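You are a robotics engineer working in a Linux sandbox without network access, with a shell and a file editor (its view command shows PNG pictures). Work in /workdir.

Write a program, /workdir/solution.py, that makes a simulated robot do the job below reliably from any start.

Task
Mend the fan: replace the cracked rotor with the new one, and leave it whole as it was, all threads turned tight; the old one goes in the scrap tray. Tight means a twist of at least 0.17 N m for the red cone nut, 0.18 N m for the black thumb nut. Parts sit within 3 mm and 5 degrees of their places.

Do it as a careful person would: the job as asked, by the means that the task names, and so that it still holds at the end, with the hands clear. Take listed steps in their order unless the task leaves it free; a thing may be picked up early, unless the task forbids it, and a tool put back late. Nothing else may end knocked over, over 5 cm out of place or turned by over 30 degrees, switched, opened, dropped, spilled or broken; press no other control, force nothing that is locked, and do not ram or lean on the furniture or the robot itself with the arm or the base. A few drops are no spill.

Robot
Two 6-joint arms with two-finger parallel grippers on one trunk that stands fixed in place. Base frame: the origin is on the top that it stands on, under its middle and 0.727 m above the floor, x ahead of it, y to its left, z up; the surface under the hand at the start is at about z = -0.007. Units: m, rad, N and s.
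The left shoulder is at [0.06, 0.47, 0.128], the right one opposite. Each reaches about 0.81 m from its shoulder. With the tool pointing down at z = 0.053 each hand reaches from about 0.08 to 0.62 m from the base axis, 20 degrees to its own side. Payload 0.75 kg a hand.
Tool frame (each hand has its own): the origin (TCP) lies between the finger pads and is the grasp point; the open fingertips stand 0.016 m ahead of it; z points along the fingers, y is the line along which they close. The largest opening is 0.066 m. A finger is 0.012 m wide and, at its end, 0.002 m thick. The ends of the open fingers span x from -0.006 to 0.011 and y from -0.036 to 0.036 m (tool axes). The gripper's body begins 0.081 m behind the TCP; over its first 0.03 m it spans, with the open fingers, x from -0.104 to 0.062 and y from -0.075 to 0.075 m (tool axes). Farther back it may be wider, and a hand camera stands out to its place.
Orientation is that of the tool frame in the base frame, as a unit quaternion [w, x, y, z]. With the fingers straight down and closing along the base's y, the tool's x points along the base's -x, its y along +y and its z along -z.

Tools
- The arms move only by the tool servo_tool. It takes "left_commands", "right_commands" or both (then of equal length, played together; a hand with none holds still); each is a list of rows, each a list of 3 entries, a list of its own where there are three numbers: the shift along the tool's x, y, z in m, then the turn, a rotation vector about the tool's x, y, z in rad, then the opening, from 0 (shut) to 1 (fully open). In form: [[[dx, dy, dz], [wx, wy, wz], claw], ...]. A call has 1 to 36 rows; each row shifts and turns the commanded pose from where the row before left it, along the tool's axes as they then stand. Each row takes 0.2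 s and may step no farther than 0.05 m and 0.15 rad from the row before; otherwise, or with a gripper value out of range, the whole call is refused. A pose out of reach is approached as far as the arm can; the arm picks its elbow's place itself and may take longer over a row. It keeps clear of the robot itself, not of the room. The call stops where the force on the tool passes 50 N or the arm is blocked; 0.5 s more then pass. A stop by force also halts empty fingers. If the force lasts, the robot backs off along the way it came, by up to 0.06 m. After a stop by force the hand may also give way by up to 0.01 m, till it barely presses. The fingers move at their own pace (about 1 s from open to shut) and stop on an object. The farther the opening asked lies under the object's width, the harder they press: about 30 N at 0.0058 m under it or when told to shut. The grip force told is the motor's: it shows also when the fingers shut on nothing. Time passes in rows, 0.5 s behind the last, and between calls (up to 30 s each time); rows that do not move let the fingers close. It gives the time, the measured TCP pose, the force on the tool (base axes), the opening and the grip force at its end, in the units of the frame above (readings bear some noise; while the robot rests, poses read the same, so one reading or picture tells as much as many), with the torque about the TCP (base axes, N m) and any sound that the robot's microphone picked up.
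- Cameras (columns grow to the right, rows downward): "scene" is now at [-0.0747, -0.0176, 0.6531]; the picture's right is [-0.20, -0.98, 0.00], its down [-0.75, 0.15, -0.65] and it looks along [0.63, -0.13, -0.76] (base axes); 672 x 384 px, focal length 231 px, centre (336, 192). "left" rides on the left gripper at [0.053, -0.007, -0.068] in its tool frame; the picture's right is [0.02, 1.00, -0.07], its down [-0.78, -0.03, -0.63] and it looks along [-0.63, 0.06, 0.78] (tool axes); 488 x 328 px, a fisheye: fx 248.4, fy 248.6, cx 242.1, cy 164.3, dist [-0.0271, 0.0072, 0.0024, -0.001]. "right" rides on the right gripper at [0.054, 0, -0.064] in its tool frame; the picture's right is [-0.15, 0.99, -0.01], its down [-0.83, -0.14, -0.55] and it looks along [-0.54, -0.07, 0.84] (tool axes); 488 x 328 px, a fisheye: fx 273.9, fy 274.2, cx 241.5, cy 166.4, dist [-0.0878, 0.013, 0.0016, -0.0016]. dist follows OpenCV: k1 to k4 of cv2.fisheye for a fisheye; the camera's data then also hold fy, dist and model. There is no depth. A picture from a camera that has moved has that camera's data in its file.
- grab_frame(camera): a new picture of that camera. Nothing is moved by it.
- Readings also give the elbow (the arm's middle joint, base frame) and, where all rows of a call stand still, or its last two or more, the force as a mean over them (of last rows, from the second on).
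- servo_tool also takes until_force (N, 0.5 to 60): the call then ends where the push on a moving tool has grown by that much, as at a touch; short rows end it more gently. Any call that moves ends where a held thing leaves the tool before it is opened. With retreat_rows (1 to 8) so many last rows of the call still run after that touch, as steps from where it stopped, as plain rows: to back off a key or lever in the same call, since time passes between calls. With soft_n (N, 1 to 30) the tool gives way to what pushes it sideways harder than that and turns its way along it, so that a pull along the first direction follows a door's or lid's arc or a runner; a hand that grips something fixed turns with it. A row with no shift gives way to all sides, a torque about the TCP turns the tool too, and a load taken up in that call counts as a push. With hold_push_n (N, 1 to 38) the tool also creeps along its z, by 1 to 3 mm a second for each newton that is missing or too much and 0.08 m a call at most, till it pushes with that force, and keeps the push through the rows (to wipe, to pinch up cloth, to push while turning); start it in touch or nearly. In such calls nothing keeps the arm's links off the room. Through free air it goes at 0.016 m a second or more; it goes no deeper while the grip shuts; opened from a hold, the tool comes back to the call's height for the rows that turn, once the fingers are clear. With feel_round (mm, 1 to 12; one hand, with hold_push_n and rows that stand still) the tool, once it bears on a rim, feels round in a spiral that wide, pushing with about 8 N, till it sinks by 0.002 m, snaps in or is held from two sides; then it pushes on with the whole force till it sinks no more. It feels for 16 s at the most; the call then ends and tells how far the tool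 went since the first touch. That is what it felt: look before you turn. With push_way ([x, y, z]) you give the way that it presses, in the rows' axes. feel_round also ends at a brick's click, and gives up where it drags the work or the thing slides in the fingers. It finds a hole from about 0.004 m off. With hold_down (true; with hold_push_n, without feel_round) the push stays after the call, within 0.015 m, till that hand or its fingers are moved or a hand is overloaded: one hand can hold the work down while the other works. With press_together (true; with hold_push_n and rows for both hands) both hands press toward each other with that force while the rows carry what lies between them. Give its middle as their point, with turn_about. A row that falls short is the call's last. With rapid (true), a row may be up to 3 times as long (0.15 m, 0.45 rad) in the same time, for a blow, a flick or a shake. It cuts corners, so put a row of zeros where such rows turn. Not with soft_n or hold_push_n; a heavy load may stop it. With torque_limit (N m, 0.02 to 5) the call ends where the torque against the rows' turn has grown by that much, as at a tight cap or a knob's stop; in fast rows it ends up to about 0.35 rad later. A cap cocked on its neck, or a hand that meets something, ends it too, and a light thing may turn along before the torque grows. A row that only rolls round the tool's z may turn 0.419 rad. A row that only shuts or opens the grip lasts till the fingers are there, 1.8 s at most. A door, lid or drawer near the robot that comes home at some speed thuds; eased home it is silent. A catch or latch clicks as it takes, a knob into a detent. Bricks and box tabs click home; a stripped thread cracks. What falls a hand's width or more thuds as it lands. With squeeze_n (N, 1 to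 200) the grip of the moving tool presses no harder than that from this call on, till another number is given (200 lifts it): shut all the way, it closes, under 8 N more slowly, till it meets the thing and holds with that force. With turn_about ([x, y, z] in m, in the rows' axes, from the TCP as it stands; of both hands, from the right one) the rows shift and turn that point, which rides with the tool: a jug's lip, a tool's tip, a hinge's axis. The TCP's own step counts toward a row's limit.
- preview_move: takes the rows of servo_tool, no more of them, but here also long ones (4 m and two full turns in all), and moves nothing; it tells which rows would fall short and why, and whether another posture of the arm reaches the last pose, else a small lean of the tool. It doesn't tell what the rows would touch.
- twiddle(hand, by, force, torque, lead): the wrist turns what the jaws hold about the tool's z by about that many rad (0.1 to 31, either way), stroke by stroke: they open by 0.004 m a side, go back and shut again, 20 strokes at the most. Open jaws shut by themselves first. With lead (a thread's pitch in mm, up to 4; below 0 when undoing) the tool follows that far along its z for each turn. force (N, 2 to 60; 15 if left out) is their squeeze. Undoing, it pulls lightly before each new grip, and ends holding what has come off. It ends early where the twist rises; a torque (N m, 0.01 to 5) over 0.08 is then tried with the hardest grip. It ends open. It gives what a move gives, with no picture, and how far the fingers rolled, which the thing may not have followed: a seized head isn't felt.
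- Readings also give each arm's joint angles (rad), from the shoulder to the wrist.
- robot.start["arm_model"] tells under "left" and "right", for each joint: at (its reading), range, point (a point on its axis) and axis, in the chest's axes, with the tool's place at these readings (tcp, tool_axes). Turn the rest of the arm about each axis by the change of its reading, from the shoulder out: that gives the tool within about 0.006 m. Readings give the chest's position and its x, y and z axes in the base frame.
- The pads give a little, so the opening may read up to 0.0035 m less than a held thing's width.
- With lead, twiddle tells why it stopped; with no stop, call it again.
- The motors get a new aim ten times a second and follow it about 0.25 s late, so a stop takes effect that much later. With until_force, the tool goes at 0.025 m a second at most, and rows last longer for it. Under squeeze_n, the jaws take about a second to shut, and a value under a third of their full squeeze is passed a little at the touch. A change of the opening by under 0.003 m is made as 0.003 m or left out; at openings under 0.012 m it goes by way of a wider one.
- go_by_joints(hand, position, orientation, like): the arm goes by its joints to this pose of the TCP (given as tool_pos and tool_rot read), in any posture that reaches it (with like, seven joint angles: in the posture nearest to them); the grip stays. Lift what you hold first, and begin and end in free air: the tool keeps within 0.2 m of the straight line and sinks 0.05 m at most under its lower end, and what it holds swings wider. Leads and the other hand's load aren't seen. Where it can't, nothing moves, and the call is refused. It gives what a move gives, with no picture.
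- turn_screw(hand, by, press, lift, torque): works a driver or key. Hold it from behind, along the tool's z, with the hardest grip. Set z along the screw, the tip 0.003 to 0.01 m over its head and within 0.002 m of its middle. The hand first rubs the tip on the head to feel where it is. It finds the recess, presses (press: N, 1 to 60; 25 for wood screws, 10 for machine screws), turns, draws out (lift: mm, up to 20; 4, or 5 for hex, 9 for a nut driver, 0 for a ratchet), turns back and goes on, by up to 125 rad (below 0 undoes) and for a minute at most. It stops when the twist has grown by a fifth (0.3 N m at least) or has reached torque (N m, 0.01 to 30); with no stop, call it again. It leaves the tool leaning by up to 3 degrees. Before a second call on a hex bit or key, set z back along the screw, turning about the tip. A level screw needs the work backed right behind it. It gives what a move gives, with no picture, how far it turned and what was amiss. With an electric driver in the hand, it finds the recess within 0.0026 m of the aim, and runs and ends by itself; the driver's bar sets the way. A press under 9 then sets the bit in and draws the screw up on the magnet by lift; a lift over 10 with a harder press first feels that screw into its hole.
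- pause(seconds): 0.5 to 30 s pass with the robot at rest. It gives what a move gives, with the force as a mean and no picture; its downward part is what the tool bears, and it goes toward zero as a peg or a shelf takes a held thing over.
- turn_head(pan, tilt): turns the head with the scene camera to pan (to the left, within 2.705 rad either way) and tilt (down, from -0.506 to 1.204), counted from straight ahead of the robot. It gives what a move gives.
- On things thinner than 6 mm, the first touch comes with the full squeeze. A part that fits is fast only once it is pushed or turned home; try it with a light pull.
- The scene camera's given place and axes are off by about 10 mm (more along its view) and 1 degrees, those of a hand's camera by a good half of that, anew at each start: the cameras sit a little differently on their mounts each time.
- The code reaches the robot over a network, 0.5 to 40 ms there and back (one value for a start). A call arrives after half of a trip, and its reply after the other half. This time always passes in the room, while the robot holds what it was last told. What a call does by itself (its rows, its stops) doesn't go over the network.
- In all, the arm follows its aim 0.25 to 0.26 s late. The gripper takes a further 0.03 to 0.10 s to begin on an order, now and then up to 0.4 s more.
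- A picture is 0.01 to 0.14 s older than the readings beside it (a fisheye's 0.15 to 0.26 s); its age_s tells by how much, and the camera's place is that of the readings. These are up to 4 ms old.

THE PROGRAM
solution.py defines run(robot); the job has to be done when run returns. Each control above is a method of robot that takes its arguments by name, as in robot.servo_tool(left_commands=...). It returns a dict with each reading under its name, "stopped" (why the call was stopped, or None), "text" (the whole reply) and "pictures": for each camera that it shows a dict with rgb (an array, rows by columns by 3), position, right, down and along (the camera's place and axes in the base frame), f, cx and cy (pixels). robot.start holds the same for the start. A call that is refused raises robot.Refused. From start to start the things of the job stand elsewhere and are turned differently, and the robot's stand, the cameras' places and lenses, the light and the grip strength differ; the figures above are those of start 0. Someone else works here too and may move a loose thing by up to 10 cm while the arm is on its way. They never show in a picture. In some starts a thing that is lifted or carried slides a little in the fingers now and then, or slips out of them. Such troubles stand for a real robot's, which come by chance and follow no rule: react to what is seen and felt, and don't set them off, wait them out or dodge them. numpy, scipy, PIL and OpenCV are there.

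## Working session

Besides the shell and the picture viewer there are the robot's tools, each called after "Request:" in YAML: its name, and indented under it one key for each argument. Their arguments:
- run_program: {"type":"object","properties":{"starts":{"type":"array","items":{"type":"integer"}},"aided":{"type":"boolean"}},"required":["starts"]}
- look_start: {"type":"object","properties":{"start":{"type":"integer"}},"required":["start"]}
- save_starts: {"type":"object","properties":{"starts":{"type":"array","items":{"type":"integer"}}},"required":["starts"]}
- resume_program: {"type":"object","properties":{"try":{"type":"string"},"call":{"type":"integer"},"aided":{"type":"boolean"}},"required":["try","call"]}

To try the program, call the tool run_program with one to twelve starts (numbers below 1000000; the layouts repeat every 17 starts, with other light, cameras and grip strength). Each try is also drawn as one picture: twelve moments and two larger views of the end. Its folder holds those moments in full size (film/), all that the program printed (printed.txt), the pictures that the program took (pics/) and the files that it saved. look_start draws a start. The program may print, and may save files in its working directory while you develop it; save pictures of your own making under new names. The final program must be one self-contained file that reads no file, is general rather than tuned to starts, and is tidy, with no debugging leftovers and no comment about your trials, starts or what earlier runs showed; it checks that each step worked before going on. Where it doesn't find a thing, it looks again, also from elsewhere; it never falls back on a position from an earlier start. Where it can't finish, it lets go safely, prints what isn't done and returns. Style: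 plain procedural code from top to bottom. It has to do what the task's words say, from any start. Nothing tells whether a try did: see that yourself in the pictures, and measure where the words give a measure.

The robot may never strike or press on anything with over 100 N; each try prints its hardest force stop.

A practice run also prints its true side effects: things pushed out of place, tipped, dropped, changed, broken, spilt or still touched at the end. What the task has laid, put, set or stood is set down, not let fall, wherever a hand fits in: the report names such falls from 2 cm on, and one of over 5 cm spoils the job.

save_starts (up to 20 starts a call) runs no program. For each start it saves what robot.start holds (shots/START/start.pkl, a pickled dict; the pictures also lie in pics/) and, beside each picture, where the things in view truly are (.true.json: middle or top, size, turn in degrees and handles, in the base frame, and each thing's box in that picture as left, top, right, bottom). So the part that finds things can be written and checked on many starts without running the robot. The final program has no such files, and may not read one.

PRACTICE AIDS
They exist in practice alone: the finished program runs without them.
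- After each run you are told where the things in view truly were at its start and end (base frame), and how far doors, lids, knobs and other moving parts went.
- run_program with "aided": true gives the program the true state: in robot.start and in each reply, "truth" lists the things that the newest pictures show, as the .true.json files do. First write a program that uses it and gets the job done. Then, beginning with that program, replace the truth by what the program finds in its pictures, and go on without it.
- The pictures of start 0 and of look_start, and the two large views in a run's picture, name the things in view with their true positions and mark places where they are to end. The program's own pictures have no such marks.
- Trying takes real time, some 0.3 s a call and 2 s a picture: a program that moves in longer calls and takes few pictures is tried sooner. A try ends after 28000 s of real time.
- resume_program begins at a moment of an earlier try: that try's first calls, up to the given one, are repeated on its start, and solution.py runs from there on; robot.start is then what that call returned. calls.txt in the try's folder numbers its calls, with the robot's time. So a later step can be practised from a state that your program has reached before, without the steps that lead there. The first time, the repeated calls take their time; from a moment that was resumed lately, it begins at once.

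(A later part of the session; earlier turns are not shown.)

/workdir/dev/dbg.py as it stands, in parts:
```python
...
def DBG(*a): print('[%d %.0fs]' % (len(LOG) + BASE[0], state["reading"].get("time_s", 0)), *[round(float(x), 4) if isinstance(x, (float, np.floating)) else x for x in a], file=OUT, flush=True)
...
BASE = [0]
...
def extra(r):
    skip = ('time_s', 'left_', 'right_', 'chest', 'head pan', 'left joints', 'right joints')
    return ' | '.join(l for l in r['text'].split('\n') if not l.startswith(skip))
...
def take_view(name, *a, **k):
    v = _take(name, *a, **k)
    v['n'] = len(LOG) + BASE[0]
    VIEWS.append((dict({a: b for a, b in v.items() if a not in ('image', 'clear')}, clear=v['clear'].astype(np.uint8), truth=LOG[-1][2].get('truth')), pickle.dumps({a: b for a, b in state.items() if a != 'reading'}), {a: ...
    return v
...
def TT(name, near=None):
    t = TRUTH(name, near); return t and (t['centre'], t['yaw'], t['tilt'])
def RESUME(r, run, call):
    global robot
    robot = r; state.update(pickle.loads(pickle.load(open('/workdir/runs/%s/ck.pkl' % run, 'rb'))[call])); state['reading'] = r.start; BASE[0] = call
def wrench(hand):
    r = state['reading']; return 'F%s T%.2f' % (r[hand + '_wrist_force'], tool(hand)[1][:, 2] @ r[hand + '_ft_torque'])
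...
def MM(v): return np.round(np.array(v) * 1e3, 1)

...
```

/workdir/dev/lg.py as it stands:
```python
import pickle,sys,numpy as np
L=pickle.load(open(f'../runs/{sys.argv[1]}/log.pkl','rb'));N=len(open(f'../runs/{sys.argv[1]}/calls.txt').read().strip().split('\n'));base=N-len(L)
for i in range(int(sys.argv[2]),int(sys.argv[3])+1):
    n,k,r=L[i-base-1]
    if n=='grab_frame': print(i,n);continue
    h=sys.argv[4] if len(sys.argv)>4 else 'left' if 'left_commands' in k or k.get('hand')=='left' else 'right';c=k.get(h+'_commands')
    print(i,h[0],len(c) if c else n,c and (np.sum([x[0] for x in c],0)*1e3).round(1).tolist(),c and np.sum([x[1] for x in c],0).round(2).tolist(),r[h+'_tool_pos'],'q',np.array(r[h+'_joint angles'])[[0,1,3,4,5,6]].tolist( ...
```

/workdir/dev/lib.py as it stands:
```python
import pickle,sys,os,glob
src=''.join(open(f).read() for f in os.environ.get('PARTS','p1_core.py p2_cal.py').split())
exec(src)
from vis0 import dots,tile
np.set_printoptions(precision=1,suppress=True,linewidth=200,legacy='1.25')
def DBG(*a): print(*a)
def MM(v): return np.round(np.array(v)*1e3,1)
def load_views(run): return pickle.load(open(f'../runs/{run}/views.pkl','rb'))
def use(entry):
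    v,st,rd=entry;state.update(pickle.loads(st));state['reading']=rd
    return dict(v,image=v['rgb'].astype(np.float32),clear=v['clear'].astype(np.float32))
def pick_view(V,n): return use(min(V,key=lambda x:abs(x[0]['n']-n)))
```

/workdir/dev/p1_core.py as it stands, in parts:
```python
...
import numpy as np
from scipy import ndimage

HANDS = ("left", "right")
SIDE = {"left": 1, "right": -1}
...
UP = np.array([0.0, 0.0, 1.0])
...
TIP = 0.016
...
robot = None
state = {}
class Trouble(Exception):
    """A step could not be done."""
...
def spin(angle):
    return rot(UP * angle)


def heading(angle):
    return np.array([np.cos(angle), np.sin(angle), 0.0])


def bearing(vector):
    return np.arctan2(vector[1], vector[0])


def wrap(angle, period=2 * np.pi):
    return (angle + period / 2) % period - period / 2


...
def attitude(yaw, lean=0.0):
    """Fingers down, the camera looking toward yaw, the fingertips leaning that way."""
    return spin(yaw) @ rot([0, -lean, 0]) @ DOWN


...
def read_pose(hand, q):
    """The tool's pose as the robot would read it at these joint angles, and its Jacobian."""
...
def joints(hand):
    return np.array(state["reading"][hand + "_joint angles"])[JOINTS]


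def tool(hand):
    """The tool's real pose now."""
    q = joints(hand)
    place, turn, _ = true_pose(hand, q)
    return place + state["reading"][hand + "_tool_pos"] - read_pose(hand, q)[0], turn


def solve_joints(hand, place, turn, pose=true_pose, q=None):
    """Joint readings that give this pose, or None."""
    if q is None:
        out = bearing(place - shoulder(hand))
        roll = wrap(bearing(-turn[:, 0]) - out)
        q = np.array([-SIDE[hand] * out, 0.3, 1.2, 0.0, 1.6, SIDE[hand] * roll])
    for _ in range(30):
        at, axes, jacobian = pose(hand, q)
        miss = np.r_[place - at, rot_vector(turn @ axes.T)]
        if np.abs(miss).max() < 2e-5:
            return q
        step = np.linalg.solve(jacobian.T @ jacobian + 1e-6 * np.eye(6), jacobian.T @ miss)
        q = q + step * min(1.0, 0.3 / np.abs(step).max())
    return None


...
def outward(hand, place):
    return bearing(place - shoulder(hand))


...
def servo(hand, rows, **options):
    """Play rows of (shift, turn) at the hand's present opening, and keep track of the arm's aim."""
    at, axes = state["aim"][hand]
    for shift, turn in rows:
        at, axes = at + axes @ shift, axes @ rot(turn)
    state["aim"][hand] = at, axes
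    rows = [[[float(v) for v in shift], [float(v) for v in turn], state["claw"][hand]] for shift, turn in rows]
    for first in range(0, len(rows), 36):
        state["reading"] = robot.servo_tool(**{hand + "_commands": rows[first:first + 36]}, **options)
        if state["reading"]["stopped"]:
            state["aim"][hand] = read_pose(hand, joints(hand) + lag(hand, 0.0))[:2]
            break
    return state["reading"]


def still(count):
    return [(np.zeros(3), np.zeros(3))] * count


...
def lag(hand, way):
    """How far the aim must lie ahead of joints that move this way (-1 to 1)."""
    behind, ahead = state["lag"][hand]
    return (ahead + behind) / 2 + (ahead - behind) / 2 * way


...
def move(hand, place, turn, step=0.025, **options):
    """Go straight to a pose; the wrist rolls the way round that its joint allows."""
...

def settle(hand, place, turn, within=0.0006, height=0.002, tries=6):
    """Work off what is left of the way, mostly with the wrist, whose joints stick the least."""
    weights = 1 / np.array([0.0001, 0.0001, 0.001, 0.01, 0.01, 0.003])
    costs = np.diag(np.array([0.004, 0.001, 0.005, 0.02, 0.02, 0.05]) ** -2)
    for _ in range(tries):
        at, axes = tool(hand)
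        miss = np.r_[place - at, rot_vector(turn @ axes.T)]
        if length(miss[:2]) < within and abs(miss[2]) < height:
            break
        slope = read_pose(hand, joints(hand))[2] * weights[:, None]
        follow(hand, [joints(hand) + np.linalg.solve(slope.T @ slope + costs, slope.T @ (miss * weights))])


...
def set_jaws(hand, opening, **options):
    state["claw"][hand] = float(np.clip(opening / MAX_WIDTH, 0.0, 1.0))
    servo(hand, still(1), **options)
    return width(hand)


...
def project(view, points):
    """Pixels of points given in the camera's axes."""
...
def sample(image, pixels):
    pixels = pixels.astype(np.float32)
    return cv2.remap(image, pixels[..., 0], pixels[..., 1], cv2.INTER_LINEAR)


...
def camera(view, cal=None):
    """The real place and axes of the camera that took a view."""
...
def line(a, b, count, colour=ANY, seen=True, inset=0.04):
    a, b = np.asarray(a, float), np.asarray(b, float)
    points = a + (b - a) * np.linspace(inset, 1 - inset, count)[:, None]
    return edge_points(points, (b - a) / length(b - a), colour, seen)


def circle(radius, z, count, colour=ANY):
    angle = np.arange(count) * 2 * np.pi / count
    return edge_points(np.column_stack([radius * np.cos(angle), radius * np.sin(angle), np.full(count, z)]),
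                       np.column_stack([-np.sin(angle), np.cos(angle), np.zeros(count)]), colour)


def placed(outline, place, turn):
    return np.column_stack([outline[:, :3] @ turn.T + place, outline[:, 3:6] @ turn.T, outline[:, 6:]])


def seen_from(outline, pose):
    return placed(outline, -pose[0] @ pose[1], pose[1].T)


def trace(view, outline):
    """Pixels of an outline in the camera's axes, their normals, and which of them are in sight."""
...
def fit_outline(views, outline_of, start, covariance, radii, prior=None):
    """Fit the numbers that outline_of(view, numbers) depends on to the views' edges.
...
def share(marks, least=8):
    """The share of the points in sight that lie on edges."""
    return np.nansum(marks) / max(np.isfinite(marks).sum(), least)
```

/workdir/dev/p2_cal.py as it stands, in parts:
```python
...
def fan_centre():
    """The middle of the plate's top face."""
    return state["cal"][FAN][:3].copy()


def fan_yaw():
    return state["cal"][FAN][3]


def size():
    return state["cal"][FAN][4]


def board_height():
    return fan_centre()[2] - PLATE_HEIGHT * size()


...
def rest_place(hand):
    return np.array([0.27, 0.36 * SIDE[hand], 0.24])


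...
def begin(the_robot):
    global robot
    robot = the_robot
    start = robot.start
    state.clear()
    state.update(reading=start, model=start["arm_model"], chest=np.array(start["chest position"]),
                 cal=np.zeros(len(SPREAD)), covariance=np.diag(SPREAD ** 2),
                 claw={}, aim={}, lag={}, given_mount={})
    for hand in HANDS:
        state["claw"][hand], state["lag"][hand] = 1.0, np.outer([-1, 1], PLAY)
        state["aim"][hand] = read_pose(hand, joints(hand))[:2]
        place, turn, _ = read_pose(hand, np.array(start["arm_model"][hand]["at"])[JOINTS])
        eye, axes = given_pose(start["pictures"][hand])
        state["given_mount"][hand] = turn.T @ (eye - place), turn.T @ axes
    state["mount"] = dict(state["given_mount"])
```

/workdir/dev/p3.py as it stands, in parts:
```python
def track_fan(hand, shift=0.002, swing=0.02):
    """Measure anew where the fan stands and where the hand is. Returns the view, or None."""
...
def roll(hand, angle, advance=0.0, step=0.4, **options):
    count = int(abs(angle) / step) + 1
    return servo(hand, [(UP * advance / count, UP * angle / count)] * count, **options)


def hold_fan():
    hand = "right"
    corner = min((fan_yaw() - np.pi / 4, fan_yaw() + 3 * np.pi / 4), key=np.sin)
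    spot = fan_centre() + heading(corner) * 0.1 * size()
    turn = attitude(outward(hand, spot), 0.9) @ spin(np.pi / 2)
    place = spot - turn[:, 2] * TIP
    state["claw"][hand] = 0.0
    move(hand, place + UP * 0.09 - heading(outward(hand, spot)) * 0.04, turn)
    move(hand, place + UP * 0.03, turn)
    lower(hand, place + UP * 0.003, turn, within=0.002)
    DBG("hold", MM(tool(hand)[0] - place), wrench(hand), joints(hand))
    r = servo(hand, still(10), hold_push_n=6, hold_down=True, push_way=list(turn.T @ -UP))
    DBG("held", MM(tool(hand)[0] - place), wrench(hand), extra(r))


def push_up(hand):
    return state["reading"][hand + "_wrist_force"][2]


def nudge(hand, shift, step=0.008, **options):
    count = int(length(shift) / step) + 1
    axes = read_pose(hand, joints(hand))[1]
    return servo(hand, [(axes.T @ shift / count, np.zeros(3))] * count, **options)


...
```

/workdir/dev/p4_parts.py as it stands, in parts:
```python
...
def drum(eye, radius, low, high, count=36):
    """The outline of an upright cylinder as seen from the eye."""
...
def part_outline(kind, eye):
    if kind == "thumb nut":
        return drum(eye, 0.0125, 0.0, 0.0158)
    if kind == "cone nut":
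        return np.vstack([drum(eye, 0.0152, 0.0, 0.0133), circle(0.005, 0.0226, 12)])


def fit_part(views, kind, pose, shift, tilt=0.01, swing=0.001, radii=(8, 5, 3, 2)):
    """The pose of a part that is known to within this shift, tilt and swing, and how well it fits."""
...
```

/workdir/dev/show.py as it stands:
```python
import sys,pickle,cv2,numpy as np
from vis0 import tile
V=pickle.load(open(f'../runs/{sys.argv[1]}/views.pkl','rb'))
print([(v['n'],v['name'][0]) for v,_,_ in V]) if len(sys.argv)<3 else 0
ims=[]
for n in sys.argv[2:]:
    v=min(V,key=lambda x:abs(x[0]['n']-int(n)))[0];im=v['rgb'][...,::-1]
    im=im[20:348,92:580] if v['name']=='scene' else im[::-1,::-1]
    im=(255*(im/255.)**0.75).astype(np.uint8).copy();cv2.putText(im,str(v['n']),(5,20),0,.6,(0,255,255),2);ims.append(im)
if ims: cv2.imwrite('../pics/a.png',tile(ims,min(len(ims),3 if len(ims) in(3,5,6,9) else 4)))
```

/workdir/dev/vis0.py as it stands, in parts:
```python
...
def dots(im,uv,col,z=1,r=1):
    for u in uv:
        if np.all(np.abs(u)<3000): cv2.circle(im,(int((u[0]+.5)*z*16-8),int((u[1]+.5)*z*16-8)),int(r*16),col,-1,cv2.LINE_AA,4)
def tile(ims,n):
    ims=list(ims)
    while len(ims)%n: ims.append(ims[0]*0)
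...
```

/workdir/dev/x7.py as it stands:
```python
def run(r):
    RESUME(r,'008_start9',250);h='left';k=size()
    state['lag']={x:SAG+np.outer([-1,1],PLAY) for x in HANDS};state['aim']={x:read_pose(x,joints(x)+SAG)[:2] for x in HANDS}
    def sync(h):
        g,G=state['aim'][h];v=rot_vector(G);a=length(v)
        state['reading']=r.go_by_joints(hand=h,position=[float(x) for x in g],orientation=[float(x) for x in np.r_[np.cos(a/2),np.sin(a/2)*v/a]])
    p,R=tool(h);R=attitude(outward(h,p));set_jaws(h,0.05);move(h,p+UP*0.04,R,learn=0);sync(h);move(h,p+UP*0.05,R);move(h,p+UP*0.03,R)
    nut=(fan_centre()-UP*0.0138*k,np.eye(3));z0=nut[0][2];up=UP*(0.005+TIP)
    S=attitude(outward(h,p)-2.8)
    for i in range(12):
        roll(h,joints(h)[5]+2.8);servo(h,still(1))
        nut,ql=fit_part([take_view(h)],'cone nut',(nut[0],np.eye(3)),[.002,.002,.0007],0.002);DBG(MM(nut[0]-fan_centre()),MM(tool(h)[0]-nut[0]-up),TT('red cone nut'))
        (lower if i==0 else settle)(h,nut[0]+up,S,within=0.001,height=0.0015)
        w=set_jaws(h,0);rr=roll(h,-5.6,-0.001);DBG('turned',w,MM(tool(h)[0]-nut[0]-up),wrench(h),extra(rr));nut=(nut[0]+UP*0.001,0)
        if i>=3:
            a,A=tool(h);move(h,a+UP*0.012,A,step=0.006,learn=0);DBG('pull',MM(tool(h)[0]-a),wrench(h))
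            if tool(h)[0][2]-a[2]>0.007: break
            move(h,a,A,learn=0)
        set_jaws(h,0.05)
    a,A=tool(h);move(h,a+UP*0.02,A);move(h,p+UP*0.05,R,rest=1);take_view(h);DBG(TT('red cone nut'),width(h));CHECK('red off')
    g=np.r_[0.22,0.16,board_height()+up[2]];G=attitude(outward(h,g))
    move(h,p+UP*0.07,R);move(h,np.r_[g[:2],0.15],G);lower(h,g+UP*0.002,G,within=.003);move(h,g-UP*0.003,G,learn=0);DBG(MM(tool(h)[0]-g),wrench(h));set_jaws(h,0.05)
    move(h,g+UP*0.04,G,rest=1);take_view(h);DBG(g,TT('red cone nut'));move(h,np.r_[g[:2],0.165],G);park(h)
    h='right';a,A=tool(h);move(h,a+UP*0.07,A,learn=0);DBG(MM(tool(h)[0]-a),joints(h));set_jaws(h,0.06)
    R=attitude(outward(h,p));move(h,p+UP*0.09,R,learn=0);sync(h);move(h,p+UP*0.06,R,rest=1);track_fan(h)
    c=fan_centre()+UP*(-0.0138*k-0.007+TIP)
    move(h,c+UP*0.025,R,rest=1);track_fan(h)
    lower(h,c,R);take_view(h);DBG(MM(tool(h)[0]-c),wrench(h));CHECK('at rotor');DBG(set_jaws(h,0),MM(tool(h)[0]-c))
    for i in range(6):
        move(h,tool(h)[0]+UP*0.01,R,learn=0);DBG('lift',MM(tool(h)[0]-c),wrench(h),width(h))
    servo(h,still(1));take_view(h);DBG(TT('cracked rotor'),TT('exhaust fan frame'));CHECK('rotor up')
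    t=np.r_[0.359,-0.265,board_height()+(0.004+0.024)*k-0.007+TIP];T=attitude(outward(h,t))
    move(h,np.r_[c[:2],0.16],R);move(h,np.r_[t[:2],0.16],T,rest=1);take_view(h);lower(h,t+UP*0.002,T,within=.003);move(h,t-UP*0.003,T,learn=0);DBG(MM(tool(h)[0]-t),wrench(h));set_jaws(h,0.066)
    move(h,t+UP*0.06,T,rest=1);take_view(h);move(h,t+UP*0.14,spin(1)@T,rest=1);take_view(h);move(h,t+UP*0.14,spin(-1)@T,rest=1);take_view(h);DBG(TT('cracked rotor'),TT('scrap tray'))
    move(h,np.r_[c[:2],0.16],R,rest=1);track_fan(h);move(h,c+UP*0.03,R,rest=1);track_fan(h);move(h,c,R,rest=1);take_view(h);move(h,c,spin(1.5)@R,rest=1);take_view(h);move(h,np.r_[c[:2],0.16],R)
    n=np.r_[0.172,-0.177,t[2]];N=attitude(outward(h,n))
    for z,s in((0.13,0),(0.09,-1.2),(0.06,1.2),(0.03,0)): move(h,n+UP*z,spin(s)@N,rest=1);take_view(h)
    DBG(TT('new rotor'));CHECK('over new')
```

View /workdir/runs/011_start9/film.png

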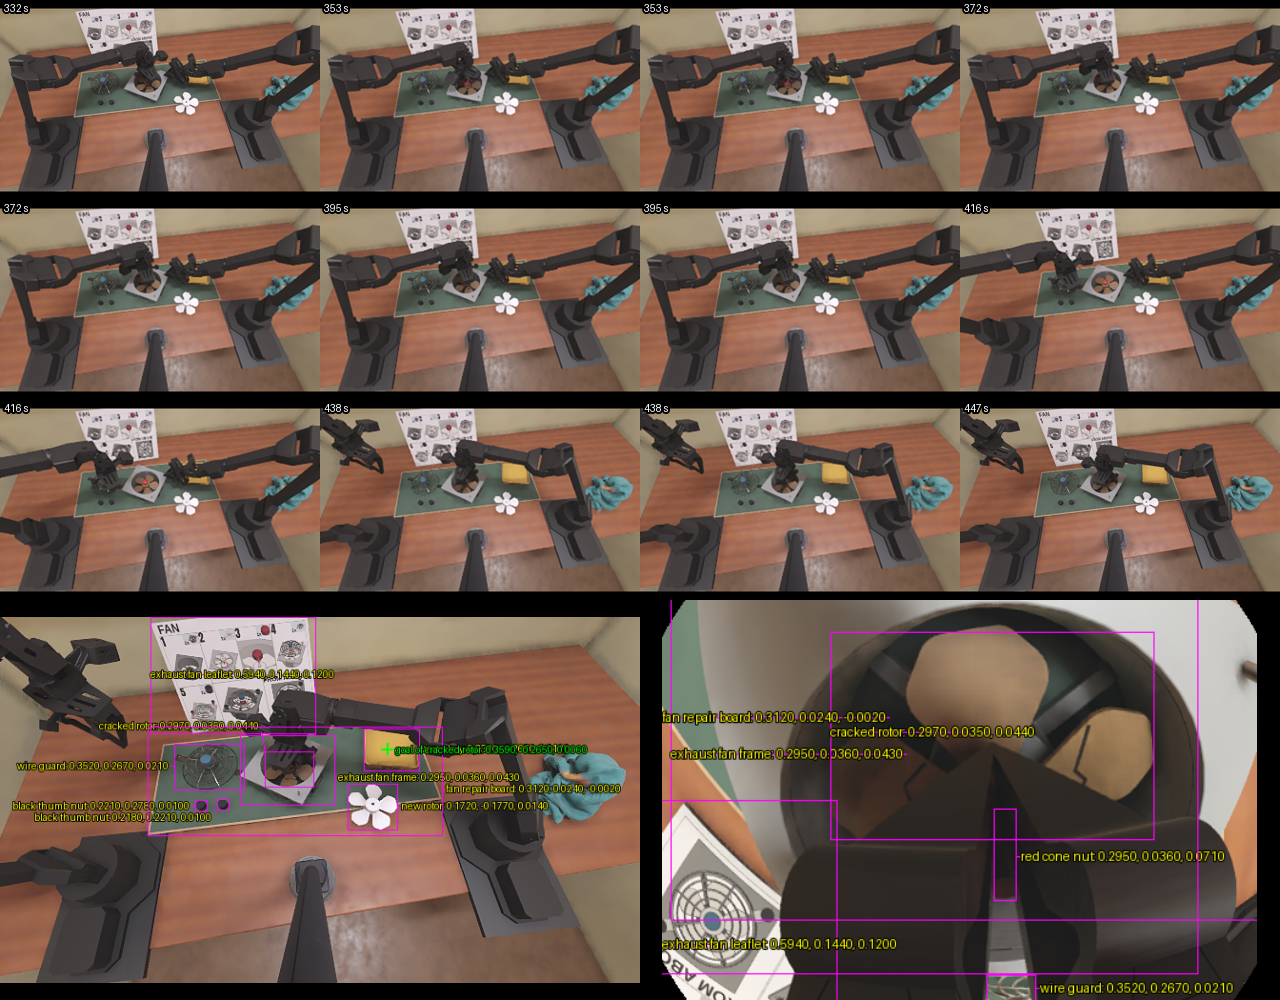

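```bash
cd /workdir/dev; python3 - <<'E'
s=open('p1_core.py').read()
s=s.replace('''state["aim"][hand] = read_pose(hand, joints(hand) + lag(hand, 0.0))[:2]''','''state["aim"][hand] = read_pose(hand, joints(hand))[:2]''')
s=s.replace('''def settle(''','''def swing_to(hand, place, turn):
    """Go to a pose in free air by the joints, which also sets the arm's aim anew."""
    q = solve_joints(hand, place, turn)
    if q is None:
        raise Trouble("a pose is out of the %s arm's reach" % hand)
    at, axes, _ = read_pose(hand, q + lag(hand, 0.0))
    state["reading"] = robot.go_by_joints(hand=hand, position=at.tolist(), like=np.insert(q, 2, 0.0).tolist(),
                                          orientation=np.roll(Rotation.from_matrix(axes).as_quat(), 1).tolist())
    state["aim"][hand] = at, axes


def settle(''')
s=s.replace("from scipy import ndimage\n","from scipy import ndimage\nfrom scipy.spatial.transform import Rotation\n")
s=s.replace('''        roll = wrap(bearing(-turn[:, 0]) - out)
        q = np.array([-SIDE[hand] * out, 0.3, 1.2, 0.0, 1.6, SIDE[hand] * roll])''','''        roll = wrap(bearing(-turn[:, 0]) - out)
        q = np.array([-SIDE[hand] * out, 0.3, 1.2, 0.0, 1.6, SIDE[hand] * roll])''')
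open('p1_core.py','w').write(s)
s=open('p3.py').read()
a=s.index('def hold_fan');b=s.index('def push_up')
s=s[:a]+'''def holding_pose():
    corner = min((fan_yaw() - np.pi / 4, fan_yaw() + 3 * np.pi / 4), key=np.sin)
    spot = fan_centre() + heading(corner) * 0.108 * size()
    turn = attitude(outward("right", spot), 1.08) @ spin(np.pi / 2)
    return spot - turn[:, 2] * TIP, turn


def hold_fan():
    """Press the fan onto the board with the right hand, leaning clear of the left one."""
    hand, (place, turn) = "right", holding_pose()
    set_jaws(hand, 0.0)
    swing_to(hand, place + UP * 0.09 - heading(outward(hand, place)) * 0.03, turn)
    move(hand, place + UP * 0.03, turn)
    move(hand, place + UP * 0.003, turn, step=0.008)
    DBG("hold", MM(tool(hand)[0] - place), wrench(hand), joints(hand))
    r = servo(hand, still(10), hold_push_n=6, hold_down=True, push_way=list(turn.T @ -UP))
    DBG("held", MM(tool(hand)[0] - place), wrench(hand), extra(r))


def let_fan_go():
    hand = "right"
    nudge(hand, UP * 0.08, step=0.02)
    DBG("let go", MM(tool(hand)[0]), joints(hand))
    swing_to(hand, rest_place(hand), attitude(0.5))


'''+s[b:]
open('p3.py','w').write(s)
s=open('x7.py').read()
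s=s.replace("sync(h);move(h,p+UP*0.05,R)","sync(h);let_fan_go();hold_fan();move(h,p+UP*0.05,R)")
s=s.replace("[.002,.002,.0007],0.002)","[.004,.004,.0007],0.002,radii=(20,12,8,5,3,2))")
s=s.replace("if i>=3:","if i>=6:").replace("wrench(h),extra(rr))","wrench(h),extra(rr),MM(tool('right')[0]))")
s=s.replace("h='right';a,A=tool(h);move(h,a+UP*0.07,A,learn=0);DBG(MM(tool(h)[0]-a),joints(h));","h='right';let_fan_go();").replace("move(h,p+UP*0.09,R,learn=0);sync(h);move(h,p+UP*0.06,R,rest=1);track_fan(h)","move(h,p+UP*0.09,R);move(h,p+UP*0.06,R,rest=1);track_fan(h,.01,.1)")
open('x7.py','w').write(s)
E
cat p1_core.py p2_cal.py p3.py p4_parts.py x7.py dbg.py > ../solution.py; cat > t1.py <<'E'
import os;os.environ['PARTS']='p1_core.py p2_cal.py p3.py'
from lib import *
np.set_printoptions(precision=3)
pick_view(load_views('008_start9'),249);p,R=holding_pose();print(solve_joints('right',p,R),solve_joints('right',p+UP*.09-heading(outward('right',p))*.03,R))
E
python3 t1.py
```

```text
[ 0.992  0.163  2.362 -0.033 -0.479  1.608] [ 0.992 -0.175  2.364 -0.026 -0.143  1.6  ]
```

Request:
resume_program:
  try: "008_start9"
  call: 250
  aided: true

```text
start 9: the program ran to its end; ended at 496 s after 113 calls; force stops 1, the hardest at 56 N; side effects: vent rotor old is still touched; vent cone was turned back after it was tightened; picture: runs/012_start9/film.png
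truly, at the start (base frame, m): exhaust fan frame middle [0.352, 0.068, 0.043], turned -34.0 degrees; new rotor middle [0.172, -0.177, 0.014], turned -88.0 degrees; wire guard middle [0.352, 0.068, 0.087], turned -34.0 degrees; red cone nut middle [0.352, 0.068, 0.067], turned -34.0 degrees; black thumb nut middle [0.253, 0.048, 0.08], turned -34.0 degrees; black thumb nut middle [0.451, 0.088, 0.08], turned -34.0 degrees; cracked rotor middle [0.354, 0.067, 0.044], turned -34.0 degrees; scrap tray top [0.359, -0.265, 0.006], turned 80.0 degrees; scrap tray middle [0.359, -0.265, 0.013], turned -100.0 degrees; fan repair board middle [0.313, 0.024, -0.002], turned -88.0 degrees; exhaust fan leaflet middle [0.594, 0.144, 0.12], turned -85.0 degrees
truly, at the end (base frame, m): exhaust fan frame middle [0.293, -0.014, 0.043], turned -34.0 degrees; new rotor middle [0.172, -0.177, 0.014], turned -88.0 degrees; wire guard middle [0.352, 0.267, 0.021], turned 23.0 degrees; red cone nut middle [0.293, -0.014, 0.073], turned 6.0 degrees; black thumb nut middle [0.218, 0.221, 0.01], turned -99.0 degrees; black thumb nut middle [0.221, 0.278, 0.01], turned -105.0 degrees; cracked rotor middle [0.296, -0.013, 0.05], turned 5.0 degrees; scrap tray top [0.359, -0.264, 0.006], turned 80.0 degrees; fan repair board middle [0.312, 0.025, -0.002], turned -88.0 degrees; scrap tray middle [0.359, -0.264, 0.013], turned -100.0 degrees; exhaust fan leaflet middle [0.594, 0.144, 0.12], turned -85.0 degrees
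Traceback (most recent call last):
  File "solution.py", line 798, in run
    try: _run(Spy(r))
         ~~~~^^^^^^^^
  File "solution.py", line 751, in run
    move(h,np.r_[c[:2],0.16],R);move(h,np.r_[t[:2],0.16],T,rest=1);take_view(h);lower(h,t+UP*0.002,T,within=.003);move(h,t-UP*0.003,T,learn=0);DBG(MM(tool(h)[0]-t),wrench(h));set_jaws(h,0.066)
                                ~~~~^^^^^^^^^^^^^^^^^^^^^^^^^^^^^^
  File "solution.py", line 240, in move
    follow(hand, path[1:], **options)
    ~~~~~~^^^^^^^^^^^^^^^^^^^^^^^^^^^
  File "solution.py", line 221, in follow
    raise Trouble("the %s arm met something on its way" % hand)
<run_path>.Trouble: the right arm met something on its way
```

```bash
cd /workdir; cat runs/012_start9/dbg.txt | sed 's/  */ /g' | cut -c1-200; cd dev; python3 lg.py 012_start9 361 363; python3 show.py 012_start9
```

```text
[254 338s] let go [313.5 -87.7 138.4] [ 1.004 -0.021 2.166 -0.014 0.105 1.593]
[259 347s] hold [-0.4 -0.5 3.1] F[-0.3, 0.4, -0.4] T-0.00 [ 0.993 0.15 2.363 -0.03 -0.466 1.599]
[260 349s] held [2.3 2.9 1.3] F[-1.0, -2.9, 7.3] T0.01 
[265 354s] fit cone nut 265 [-0.3 -0.2 -0.2 0.1 -0.1 -0. ] 0.8
[265 354s] [ -0.3 -0.2 -13.4] [-0.3 0.6 29.2] ([0.296, 0.017, 0.067], -29.0, 0)
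[274 367s] turned 0.0274 [0.1 0.5 1.2] F[2.7, -1.8, 3.5] T0.06 [319.6 -88.9 77.4]
[278 373s] fit cone nut 278 [ 0.1 -0.1 0.3 0.1 0. -0. ] 0.83
[278 373s] [ -0.2 -0.2 -12.1] [-0.2 0.2 -0.1] ([0.296, 0.017, 0.068], -68.0, 0)
[280 378s] turned 0.0273 [-0. 0.1 0.8] F[-0.7, 1.0, -2.2] T0.03 [319.6 -88.9 77.4]
[284 383s] fit cone nut 284 [-0.1 -0.1 -0.2 -0.3 -0.3 -0. ] 0.8
[284 383s] [ -0.3 -0.3 -11.3] [-0.1 1.9 0.2] ([0.296, 0.017, 0.068], -108.0, 0)
[289 391s] turned 0.0275 [0.3 0.4 0.8] F[-0.4, 0.6, 1.3] T0.11 [319.6 -88.9 77.4]
[293 396s] fit cone nut 293 [ 0.2 -0. -0.2 -0.5 -0.1 -0. ] 0.79
[293 396s] [ -0.2 -0.3 -10.5] [ 0.2 0.4 -0.1] ([0.296, 0.017, 0.069], -148.0, 0)
[295 400s] turned 0.0272 [0.1 0.7 0.7] F[-0.9, 1.5, 1.7] T0.12 [319.7 -88.6 77.3]
[299 406s] fit cone nut 299 [-0.2 0.2 -0.1 -0.3 0. -0. ] 0.79
[299 406s] [-0.4 -0.1 -9.6] [ 0.7 0. -0.1] ([0.296, 0.017, 0.07], 173.0, 0)
[301 410s] turned 0.0273 [0.4 0.1 0.6] F[1.7, -2.5, 2.6] T0.11 [319.7 -88.5 77.3]
[305 415s] fit cone nut 305 [ 0.3 -0. -0.2 -0.1 -0.1 -0. ] 0.84
[305 415s] [-0.1 -0.1 -8.7] [ 0.1 0.3 -0.2] ([0.296, 0.017, 0.071], 133.0, 0)
[307 420s] turned 0.0274 [0. 0.5 0.6] F[-1.3, 0.2, -0.2] T0.12 [319.7 -88.5 77.3]
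[311 425s] fit cone nut 311 [-0.1 -0.1 0. -0.1 -0.5 -0. ] 0.73
[311 425s] [-0.2 -0.2 -7.7] [ 0.2 -0.1 -0.5] ([0.296, 0.017, 0.072], 92.0, 0)
[313 430s] turned 0.0275 [0. 0.6 0.6] F[-0.7, 0.7, -1.3] T0.08 [319.7 -88.4 77.3]
[314 431s] pull [-1.3 2.3 4.9] F[-0.2, 0.9, -8.4] T-0.02
[319 437s] fit cone nut 319 [ 1.3 1.2 0.3 -0. -0.1 0. ] 0.29
[319 437s] [ 1.1 1. -6.4] [0.1 0.8 1.9] ([0.295, 0.024, 0.073], 50.0, 0)
[325 445s] turned 0.0257 [12.4 7.7 2.2] F[-0.9, 0.1, -0.2] T-0.09 stopped in row 6 (left hand): the held thing left the tool; the commanded pose is now the measured one [318.5 -86.7 77.1]
[326 446s] pull [ 1.3 -3.4 20.2] F[3.4, -7.1, 0.5] T-0.01
[329 450s] ([0.292, 0.023, 0.073], 25.0, 0) 0.0
[329 450s] CHECK red off
[334 460s] [ 0.4 -2. -0.8] F[0.3, -1.1, -0.7] T0.03
[337 462s] [0.22 0.16 0.0238] ([0.292, 0.023, 0.073], 25.0, 0)
[340 468s] let go [314.8 -91.4 134.3] [ 0.997 -0.01 2.304 -0.035 -0.236 1.607]
[345 478s] track right 0.96 72.0 1.0 [-4.4 5.4 0.2 19.8 0.5] [ 0.2 -0.2 0.6]
[347 480s] track right 0.9091 60.0 1.0 [ 0.3 0.4 0.1 -2. -0.2] [ 0.3 -0. -0.3]
[352 485s] [ 0.1 0.6 -1.2] F[2.7, 6.2, 0.9] T0.01
[352 485s] CHECK at rotor
[353 486s] 0.0389 [ 0. 0.3 -1.4]
[354 487s] lift [-0.5 -0.8 4.6] F[1.3, 2.9, -3.1] T-0.00 0.0389
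[355 488s] lift [-0.5 -3.1 5.5] F[0.0, -0.7, -2.5] T-0.04 0.0383
[356 489s] lift [-0.9 -4.1 6. ] F[0.6, 0.4, -2.2] T0.05 0.0383
[357 490s] lift [-0.3 -4.9 5.8] F[5.3, 10.6, -0.5] T0.02 0.0383
[358 491s] lift [-0.8 -5.4 5.8] F[1.5, 5.3, -4.4] T0.03 0.0383
[359 492s] lift [-0.6 -5.9 5.8] F[1.3, 4.5, -5.6] T-0.06 0.0383
[361 493s] ([0.294, 0.018, 0.05], 6.0, 1) ([0.292, 0.018, 0.043], -30.0, 0)
[361 493s] CHECK rotor up
[363 496s] real 303 cpu 2
361 grab_frame
362 r 6 [-6.2, -0.9, -79.3] [-0.0, 0.0, 0.01] [0.2899, 0.027, 0.1461] q [1.15, 0.78, 0.635, -0.037, 1.737, 0.052] F [2.5, 4.7, -7.0] 0.01 w 0.0383 
363 r 15 [172.6, -241.8, 1.1] [0.03, 0.01, 0.5] [0.2923, -0.0077, 0.0671] q [1.117, 0.768, 0.93, -0.033, 1.602, 0.077] F [-4.2, -9.4, -7.5] -0.08 w 0.0382 stopped in row 3 (right hand): the force on the tool passed its limit at 56 N (the readings are from after the stop); the commanded pose is now the measured one
[(265, 'l'), (278, 'l'), (284, 'l'), (293, 'l'), (299, 'l'), (305, 'l'), (311, 'l'), (319, 'l'), (329, 'l'), (337, 'l'), (345, 'r'), (347, 'r'), (352, 'r'), (361, 'r')]
```

```bash
cd /workdir/dev; cat >> p4_parts.py <<'E'
def edge_support(view, outline, shifts, blur):
    """For each shift of an outline, how well the picture's edges run along it (0 to 1)."""
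    image = cv2.GaussianBlur(view["image"], (0, 0), blur)
    down, right = np.gradient(image, axis=(0, 1))
    grain = np.dstack([(right ** 2 - down ** 2).sum(2), (2 * right * down).sum(2)])
    grain *= (view["clear"] / ((right ** 2 + down ** 2).sum(2) + (5 / blur) ** 2))[..., None]
    place, axes = camera(view)
    outline = outline[outline[:, 9] > 0]
    points = (outline[:, :3] + shifts[:, None] - place) @ axes
    pixels = project(view, points)
    way = project(view, points + 1e-4 * outline[:, 3:6] @ axes) - pixels
    double = 2 * np.arctan2(way[..., 1], way[..., 0])
    found = sample(grain, pixels)
    total = -(found[..., 0] * np.cos(double) + found[..., 1] * np.sin(double)).sum(1)
    return total / np.maximum(sample(view["clear"], pixels).sum(1), 0.6 * len(outline))


def grid(span, step):
    steps = np.arange(-int(span / step), int(span / step) + 1) * step
    return np.stack(np.meshgrid(steps, steps, [0.0]), -1).reshape(-1, 3)


def see_part(view, kind, pose, span, **options):
    outline = placed(part_outline(kind, (camera(view)[0] - pose[0]) @ pose[1] / size()), pose[0], pose[1] * size())
    shifts = grid(span, 0.001)
    support = edge_support(view, outline, shifts, 1.5)
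    DBG("search", MM(shifts[support.argmax()]), support.max())
    return fit_part([view], kind, (pose[0] + shifts[support.argmax()], pose[1]), **options)


E
python3 - <<'E'
s=open('x7.py').read()
a=s.index("    RESUME");b=s.index("    a,A=tool(h);move(h,a+UP*0.02,A)")
s=s[:a]+'''    RESUME(r,'012_start9',329);BASE[0]=313;h='left';k=size();state['aim'][h]=read_pose(h,joints(h)+lag(h,0))[:2]
    p,R=tool(h);R=attitude(outward(h,p));up=UP*(0.005+TIP);nut=(p-up,0);p=p-UP*0.007;S=attitude(outward(h,p)-2.8)
    for i in range(9):
        set_jaws(h,0.05);roll(h,joints(h)[5]+2.8);servo(h,still(1));z=nut[0][2]
        nut,ql=see_part(take_view(h),'cone nut',(nut[0]+UP*.0006*(i>0),np.eye(3)),0.015,shift=[.002,.002,.001],tilt=0.002);DBG(MM(nut[0]-fan_centre()),MM(tool(h)[0]-nut[0]-up),TT('red cone nut'))
        settle(h,nut[0]+up,S,within=0.0012,height=0.0015)
        w=set_jaws(h,0)
        if i and nut[0][2]-z<0.0003: break
        rr=roll(h,-5.6,-0.0009);DBG('turned',w,MM(tool(h)[0]-nut[0]-up),wrench(h),extra(rr))
'''+s[b:]
s=s.replace("for i in range(6):\n        move(h,tool(h)[0]+UP*0.01,R,learn=0)","for i in range(6):\n        move(h,c+UP*0.01*(i+1),R,learn=0)")
open('x8.py','w').write(s)
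E
cat p1_core.py p2_cal.py p3.py p4_parts.py x8.py dbg.py > ../solution.py
```

```text
(no output)
```

Request:
resume_program:
  try: "012_start9"
  call: 313
  aided: true

```text
start 9: the program ran to its end; ended at 558 s after 86 calls; force stops 0; side effects: none; picture: runs/013_start9/film.png
truly, at the start (base frame, m): exhaust fan frame middle [0.352, 0.068, 0.043], turned -34.0 degrees; new rotor middle [0.172, -0.177, 0.014], turned -88.0 degrees; wire guard middle [0.352, 0.068, 0.087], turned -34.0 degrees; red cone nut middle [0.352, 0.068, 0.067], turned -34.0 degrees; black thumb nut middle [0.253, 0.048, 0.08], turned -34.0 degrees; black thumb nut middle [0.451, 0.088, 0.08], turned -34.0 degrees; cracked rotor middle [0.354, 0.067, 0.044], turned -34.0 degrees; scrap tray top [0.359, -0.265, 0.006], turned 80.0 degrees; scrap tray middle [0.359, -0.265, 0.013], turned -100.0 degrees; fan repair board middle [0.313, 0.024, -0.002], turned -88.0 degrees; exhaust fan leaflet middle [0.594, 0.144, 0.12], turned -85.0 degrees
truly, at the end (base frame, m): exhaust fan frame middle [0.296, 0.017, 0.043], turned -28.0 degrees; new rotor middle [0.172, -0.177, 0.014], turned -88.0 degrees; wire guard middle [0.352, 0.267, 0.021], turned 23.0 degrees; red cone nut middle [0.218, 0.158, 0.013], turned 130.0 degrees; black thumb nut middle [0.218, 0.221, 0.01], turned -99.0 degrees; black thumb nut middle [0.221, 0.278, 0.01], turned -105.0 degrees; cracked rotor middle [0.363, -0.267, 0.018], turned -58.0 degrees; scrap tray top [0.359, -0.264, 0.006], turned 80.0 degrees; scrap tray middle [0.359, -0.264, 0.013], turned -100.0 degrees; fan repair board middle [0.312, 0.025, -0.002], turned -88.0 degrees; exhaust fan leaflet middle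 [0.594, 0.144, 0.12], turned -85.0 degrees
```

```bash
cd /workdir; cat runs/013_start9/dbg.txt | sed 's/  */ /g' | cut -c1-160; cd dev; python3 show.py 013_start9; python3 show.py 013_start9 360 376 380 383 387 389 394 397 399
```

```text
[317 435s] search [0. 0. 0.] 0.6928
[317 435s] fit cone nut 317 [ 0.1 -0.4 0.2 -0.3 -0. -0. ] 0.81
[317 435s] [-0.2 -0.2 -7. ] [0.9 0.1 0.5] ([0.296, 0.017, 0.073], 51.0, 0)
[319 439s] turned 0.0276 [-0.3 0.4 0.9] F[0.9, -0.6, -0.1] T0.05 
[323 445s] search [-1. 0. 0.] 0.6449
[323 445s] fit cone nut 323 [ 0.6 0.1 0.3 -0.2 -0.3 -0. ] 0.74
[323 445s] [-0.6 -0.1 -6.2] [0.3 0.3 1. ] ([0.296, 0.017, 0.073], 11.0, 0)
[325 449s] turned 0.0274 [0.3 0.3 1.1] F[0.3, -0.5, -2.6] T0.07 
[329 454s] search [0. 0. 0.] 0.628
[329 454s] fit cone nut 329 [ 0.1 0.5 -0.7 -0.4 -0.1 -0. ] 0.77
[329 454s] [-0.5 0.4 -6.3] [-0.1 -0.5 1.9] ([0.296, 0.018, 0.073], -28.0, 0)
[334 463s] ([0.294, 0.02, 0.116], 131.0, 1) 0.0274
[334 463s] CHECK red off
[340 474s] [-1.1 -2. 0.7] F[-0.1, 0.2, 0.3] T-0.03
[343 477s] [0.22 0.16 0.0238] ([0.218, 0.158, 0.013], 130.0, 0)
[346 482s] let go [316.2 -91.6 134.1] [ 0.993 -0.01 2.3 -0.047 -0.229 1.621]
[351 492s] track right 0.973 72.0 1.0 [-0.4 -0.3 0.1 0.4 0.4] [ 0.3 -0.2 0.4]
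[353 494s] track right 0.9385 61.0 1.0 [ 0.2 0.2 0.2 -1.6 -0.1] [0.3 0.1 0. ]
[360 501s] [ 0.1 -0.1 -1.1] F[0.1, -0.9, 0.1] T-0.02
[360 501s] CHECK at rotor
[361 502s] 0.0387 [-0.1 -0.4 -1.1]
[362 504s] lift [-0.4 -2. 7.4] F[-1.2, -1.3, -0.9] T0.03 0.0387
[363 505s] lift [-0.2 -1.9 14.7] F[-0.1, -2.0, -2.5] T-0.02 0.0387
[364 506s] lift [-1.1 -2.6 25.9] F[-2.5, -5.9, -1.7] T-0.05 0.0387
[365 507s] lift [-0.1 -0.1 39. ] F[1.3, 3.5, 0.5] T0.05 0.0387
[366 508s] lift [ 0.3 -0.4 49.2] F[-0.1, 0.4, 1.6] T-0.03 0.0387
[367 509s] lift [-0.5 -1.1 57.6] F[-2.9, -7.1, -2.0] T0.03 0.0387
[369 510s] ([0.298, 0.017, 0.103], -29.0, 0) ([0.296, 0.017, 0.043], -28.0, 0)
[369 510s] CHECK rotor up
[375 521s] [ 0.1 -0.4 -1.7] F[0.8, -0.1, 0.4] T-0.04
[382 530s] ([0.363, -0.267, 0.018], -58.0, 0) ([0.359, -0.264, 0.013], -100.0, 0)
[384 534s] track right 0.9747 77.0 1.0 [-0.2 -0.4 0.1 2. -0.2] [-0.2 -0.2 0.3]
[386 536s] track right 0.9412 64.0 1.0 [ 0.4 0.4 0.1 -0.9 -0.1] [ 0.1 0.2 -0. ]
[399 558s] ([0.172, -0.177, 0.014], -88.0, 0)
[399 558s] CHECK over new
[399 558s] real 193 cpu 2
[(317, 'l'), (323, 'l'), (329, 'l'), (334, 'l'), (343, 'l'), (351, 'r'), (353, 'r'), (360, 'r'), (369, 'r'), (372, 'r'), (378, 'r'), (380, 'r'), (382, 'r'), (384, 'r'), (386, 'r'), (388, 'r'), (390, 'r'), (393, 'r'), (395, 'r'), (397, 'r'), (399, 'r')]
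```

View /workdir/pics/a.png

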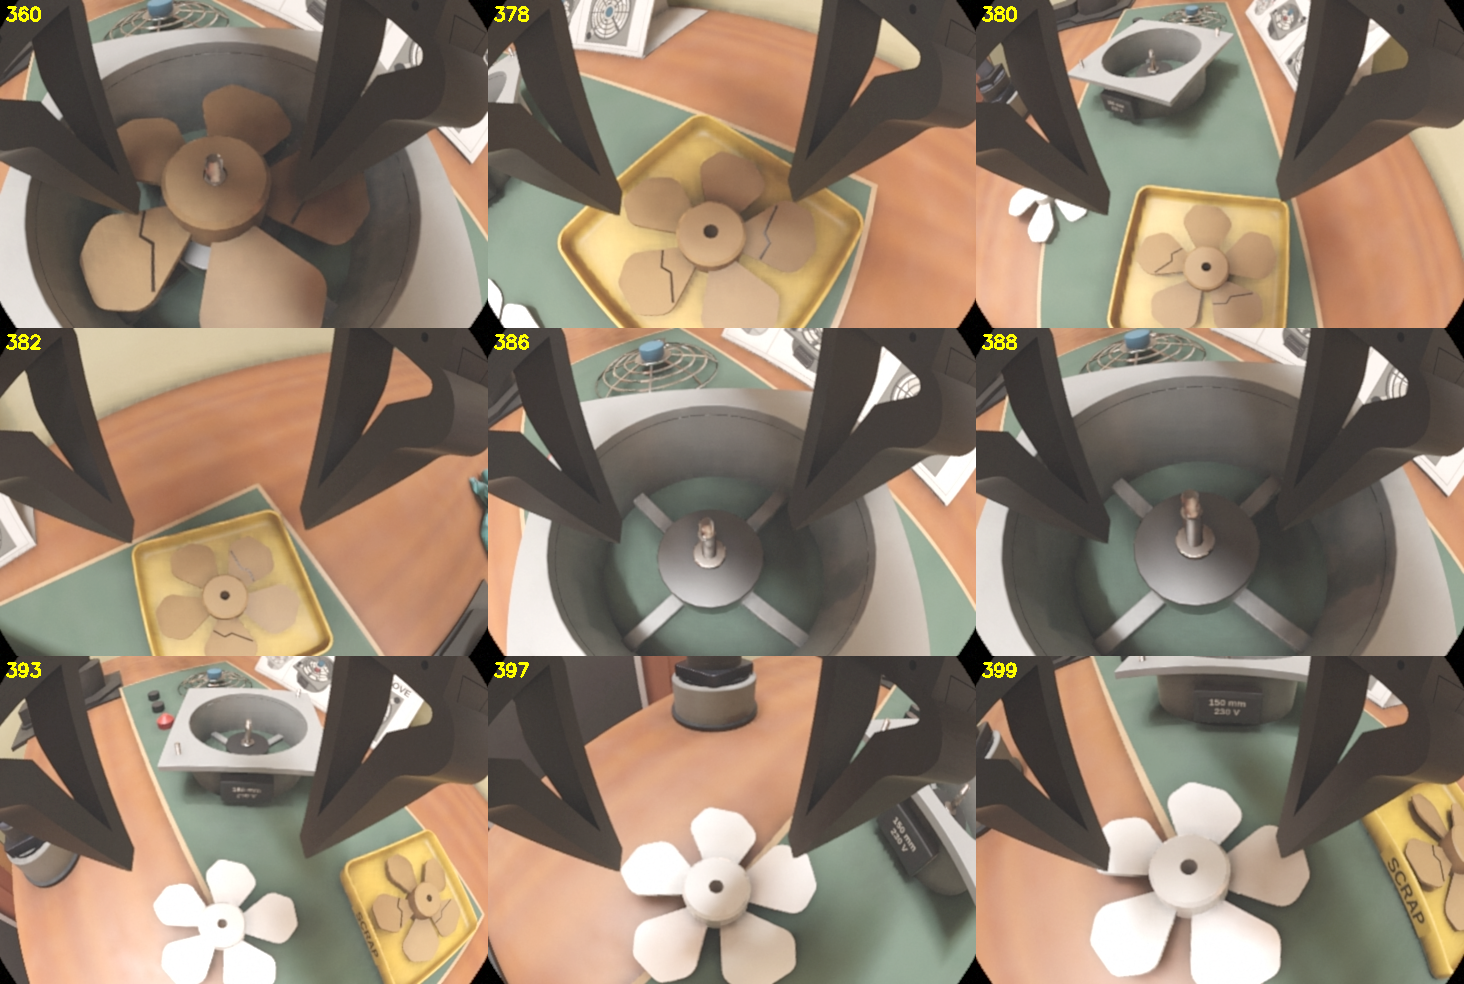

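```bash
cd /workdir/dev; cat > an10.py <<'E'
import os;os.environ['PARTS']='p1_core.py p2_cal.py p4_parts.py'
from lib import *
np.set_printoptions(precision=1)
V=load_views('007_start9')+[v for v in load_views('008_start9') if v[0]['n']<251]+load_views('013_start9')
ims=[]
def go(ns,name,d0,build,dz,sd=.002,rad=(10,8,5,3,2,2),z=2):
    vs=[pick_view(V,n) for n in ns];k=size()
    t=[t for t in vs[0]['truth'] if t['name']==name and 'centre' in t][0]
    c=np.array(t['centre'])-UP*dz*k;y=np.radians(t['yaw'])
    if 'rotor' in name: c=c-heading(y)*.0025
    def ol(v,x):
        pose=camera(v);T=spin(x[3]);o=build((pose[0]-x[:3])@T/k,x[4:])
        return seen_from(placed(o,x[:3],T*k),pose)
    x,C,m=fit_outline(vs,ol,np.r_[c,y,d0],np.diag(np.r_[.002,.002,.0005,.03,[sd]*len(d0)]**2),rad)
    print(name,ns,MM(x[:3]-c),np.degrees(x[3]-y).round(1),'z rel board',MM((x[2]-board_height())/k),(x[4:]*1e3),np.sqrt(np.diag(C))[4:]*1e3,[round(share(a),2) for a in m])
    v=vs[-1];im=cv2.resize(v['rgb'][...,::-1],None,fx=z,fy=z,interpolation=cv2.INTER_CUBIC);im=(255*(im/255.)**.75).astype(np.uint8);px,_,s=trace(v,ol(v,x));dots(im,px[m[-1]==1],(0,255,0),z,1.5);dots(im,px[m[-1]==0],(0,0,255),z,1.5)
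    ims.append(cv2.getRectSubPix(im,(700,460),tuple(map(float,px[s].mean(0)*z)))[::-1,::-1])
def rotor(e,d):
    half=[(.024,d[0]),(d[1],d[2]),(d[3],d[4]),(d[5],d[6])];P=half+[(r,-w) for r,w in half[::-1]]
    P=[np.array([r,w,d[7]+w*d[8]*50]) for r,w in P]
    b=np.vstack([line(a,b,5,inset=.15) for a,b in zip(P,P[1:])])
    top=circle(d[9],d[10],36)
    return np.vstack([placed(b,0,spin(i*2*np.pi/5)) for i in range(5)]+[top,circle(d[11],d[12],16)])
d=[.0115,.046,.02,.06,.017,.069,.007,.009,.005,.0205,.023,.0038,.024]
go([393,395,399,397],'new rotor',d,rotor,.012,.003)
go([380,382,378],'cracked rotor',d,rotor,.012,.003)
def tray(e,d):
    return np.vstack([placed(line([h,-.06,z],[h,.06,z],16),0,spin(i*np.pi/2)) for i in range(4) for h,z in [(d[0],d[1])]])
go([378,393,395,382,380],'scrap tray',[.08,.022],tray,.011)
def guard(e,d):
    P=np.array([[.09,d[0],d[2]],[d[1],d[0],d[2]],[d[1],-d[0],d[2]],[.09,-d[0],d[2]]])
    ear=np.vstack([line(a,b,8,inset=.1) for a,b in zip(P,P[1:])]+[placed(circle(d[3],d[2],12),[d[4],0,0],np.eye(3))])
    return np.vstack([ear,placed(ear,0,spin(np.pi)),drum(e,.0155,d[5],d[6]),circle(.0234,d[5],36),circle(d[7],d[8],60)])
g=[.012,.118,.004,.0035,.106,.0235,.0393,.085,.002]
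go([240],'wire guard',g,guard,.02,.001,(5,3,2,2),1.5)
go([27,29,33,35,38],'wire guard',g,guard,.02,.001,(5,3,2,2),1.5)
go([229],'wire guard',g,guard,.02,.001,(8,5,3,2,2),1.5)
cv2.imwrite('../pics/a.png',tile(ims,2))
E
python3 an10.py
```

```text
new rotor [393, 395, 399, 397] [-1.4  2.8 -0. ] -0.8 z rel board -0.8 [12.  47.8 24.9 57.5 22.7 69.6 11.7  8.8  4.2 21.1 21.9  4.2 24.3] [0.1 0.2 0.1 0.3 0.2 0.2 0.2 0.7 0.1 0.1 0.7 0.1 0.7] [0.84, 0.87, 0.9, 0.91]
cracked rotor [380, 382, 378] [-1.5 -0.1 -0. ] -0.9 z rel board 3.6 [11.9 47.6 24.7 57.  22.2 69.  12.   9.3  3.8 20.1 20.1  4.1 25.4] [0.1 0.3 0.1 0.4 0.3 0.3 0.3 0.8 0.1 0.1 0.8 0.1 0.8] [0.83, 0.87, 0.79]
scrap tray [378, 393, 395, 382, 380] [-1.5  0.5 -0. ] -0.7 z rel board -0.7 [80.2 21.4] [0.1 0.6] [0.95, 0.75, 0.73, 0.98, 0.66]
wire guard [240] [-1.3  1.1 -0. ] -0.4 z rel board -0.9 [ 11.5 118.    3.6   3.1 105.7  24.8  39.5  83.8   0.9] [0.8 1.  0.7 0.3 0.8 0.5 0.4 0.4 0.6] [0.59]
wire guard [27, 29, 33, 35, 38] [-1.   0.9  0.5] 0.8 z rel board 68.5 [ 11.1 117.9   5.6   3.7 106.4  23.8  39.5  83.4   2. ] [0.2 0.6 0.6 0.2 0.4 0.4 0.4 0.2 0.5] [0.62, 0.57, 0.43, 0.55, 0.48]
wire guard [229] [-0.1  2.  -0. ] -0.0 z rel board 110.1 [ 12.  118.    4.    3.5 106.   24.6  39.1  83.6   1.1] [1.  1.  1.  1.  1.  0.6 0.4 0.5 0.6] [0.51]
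```

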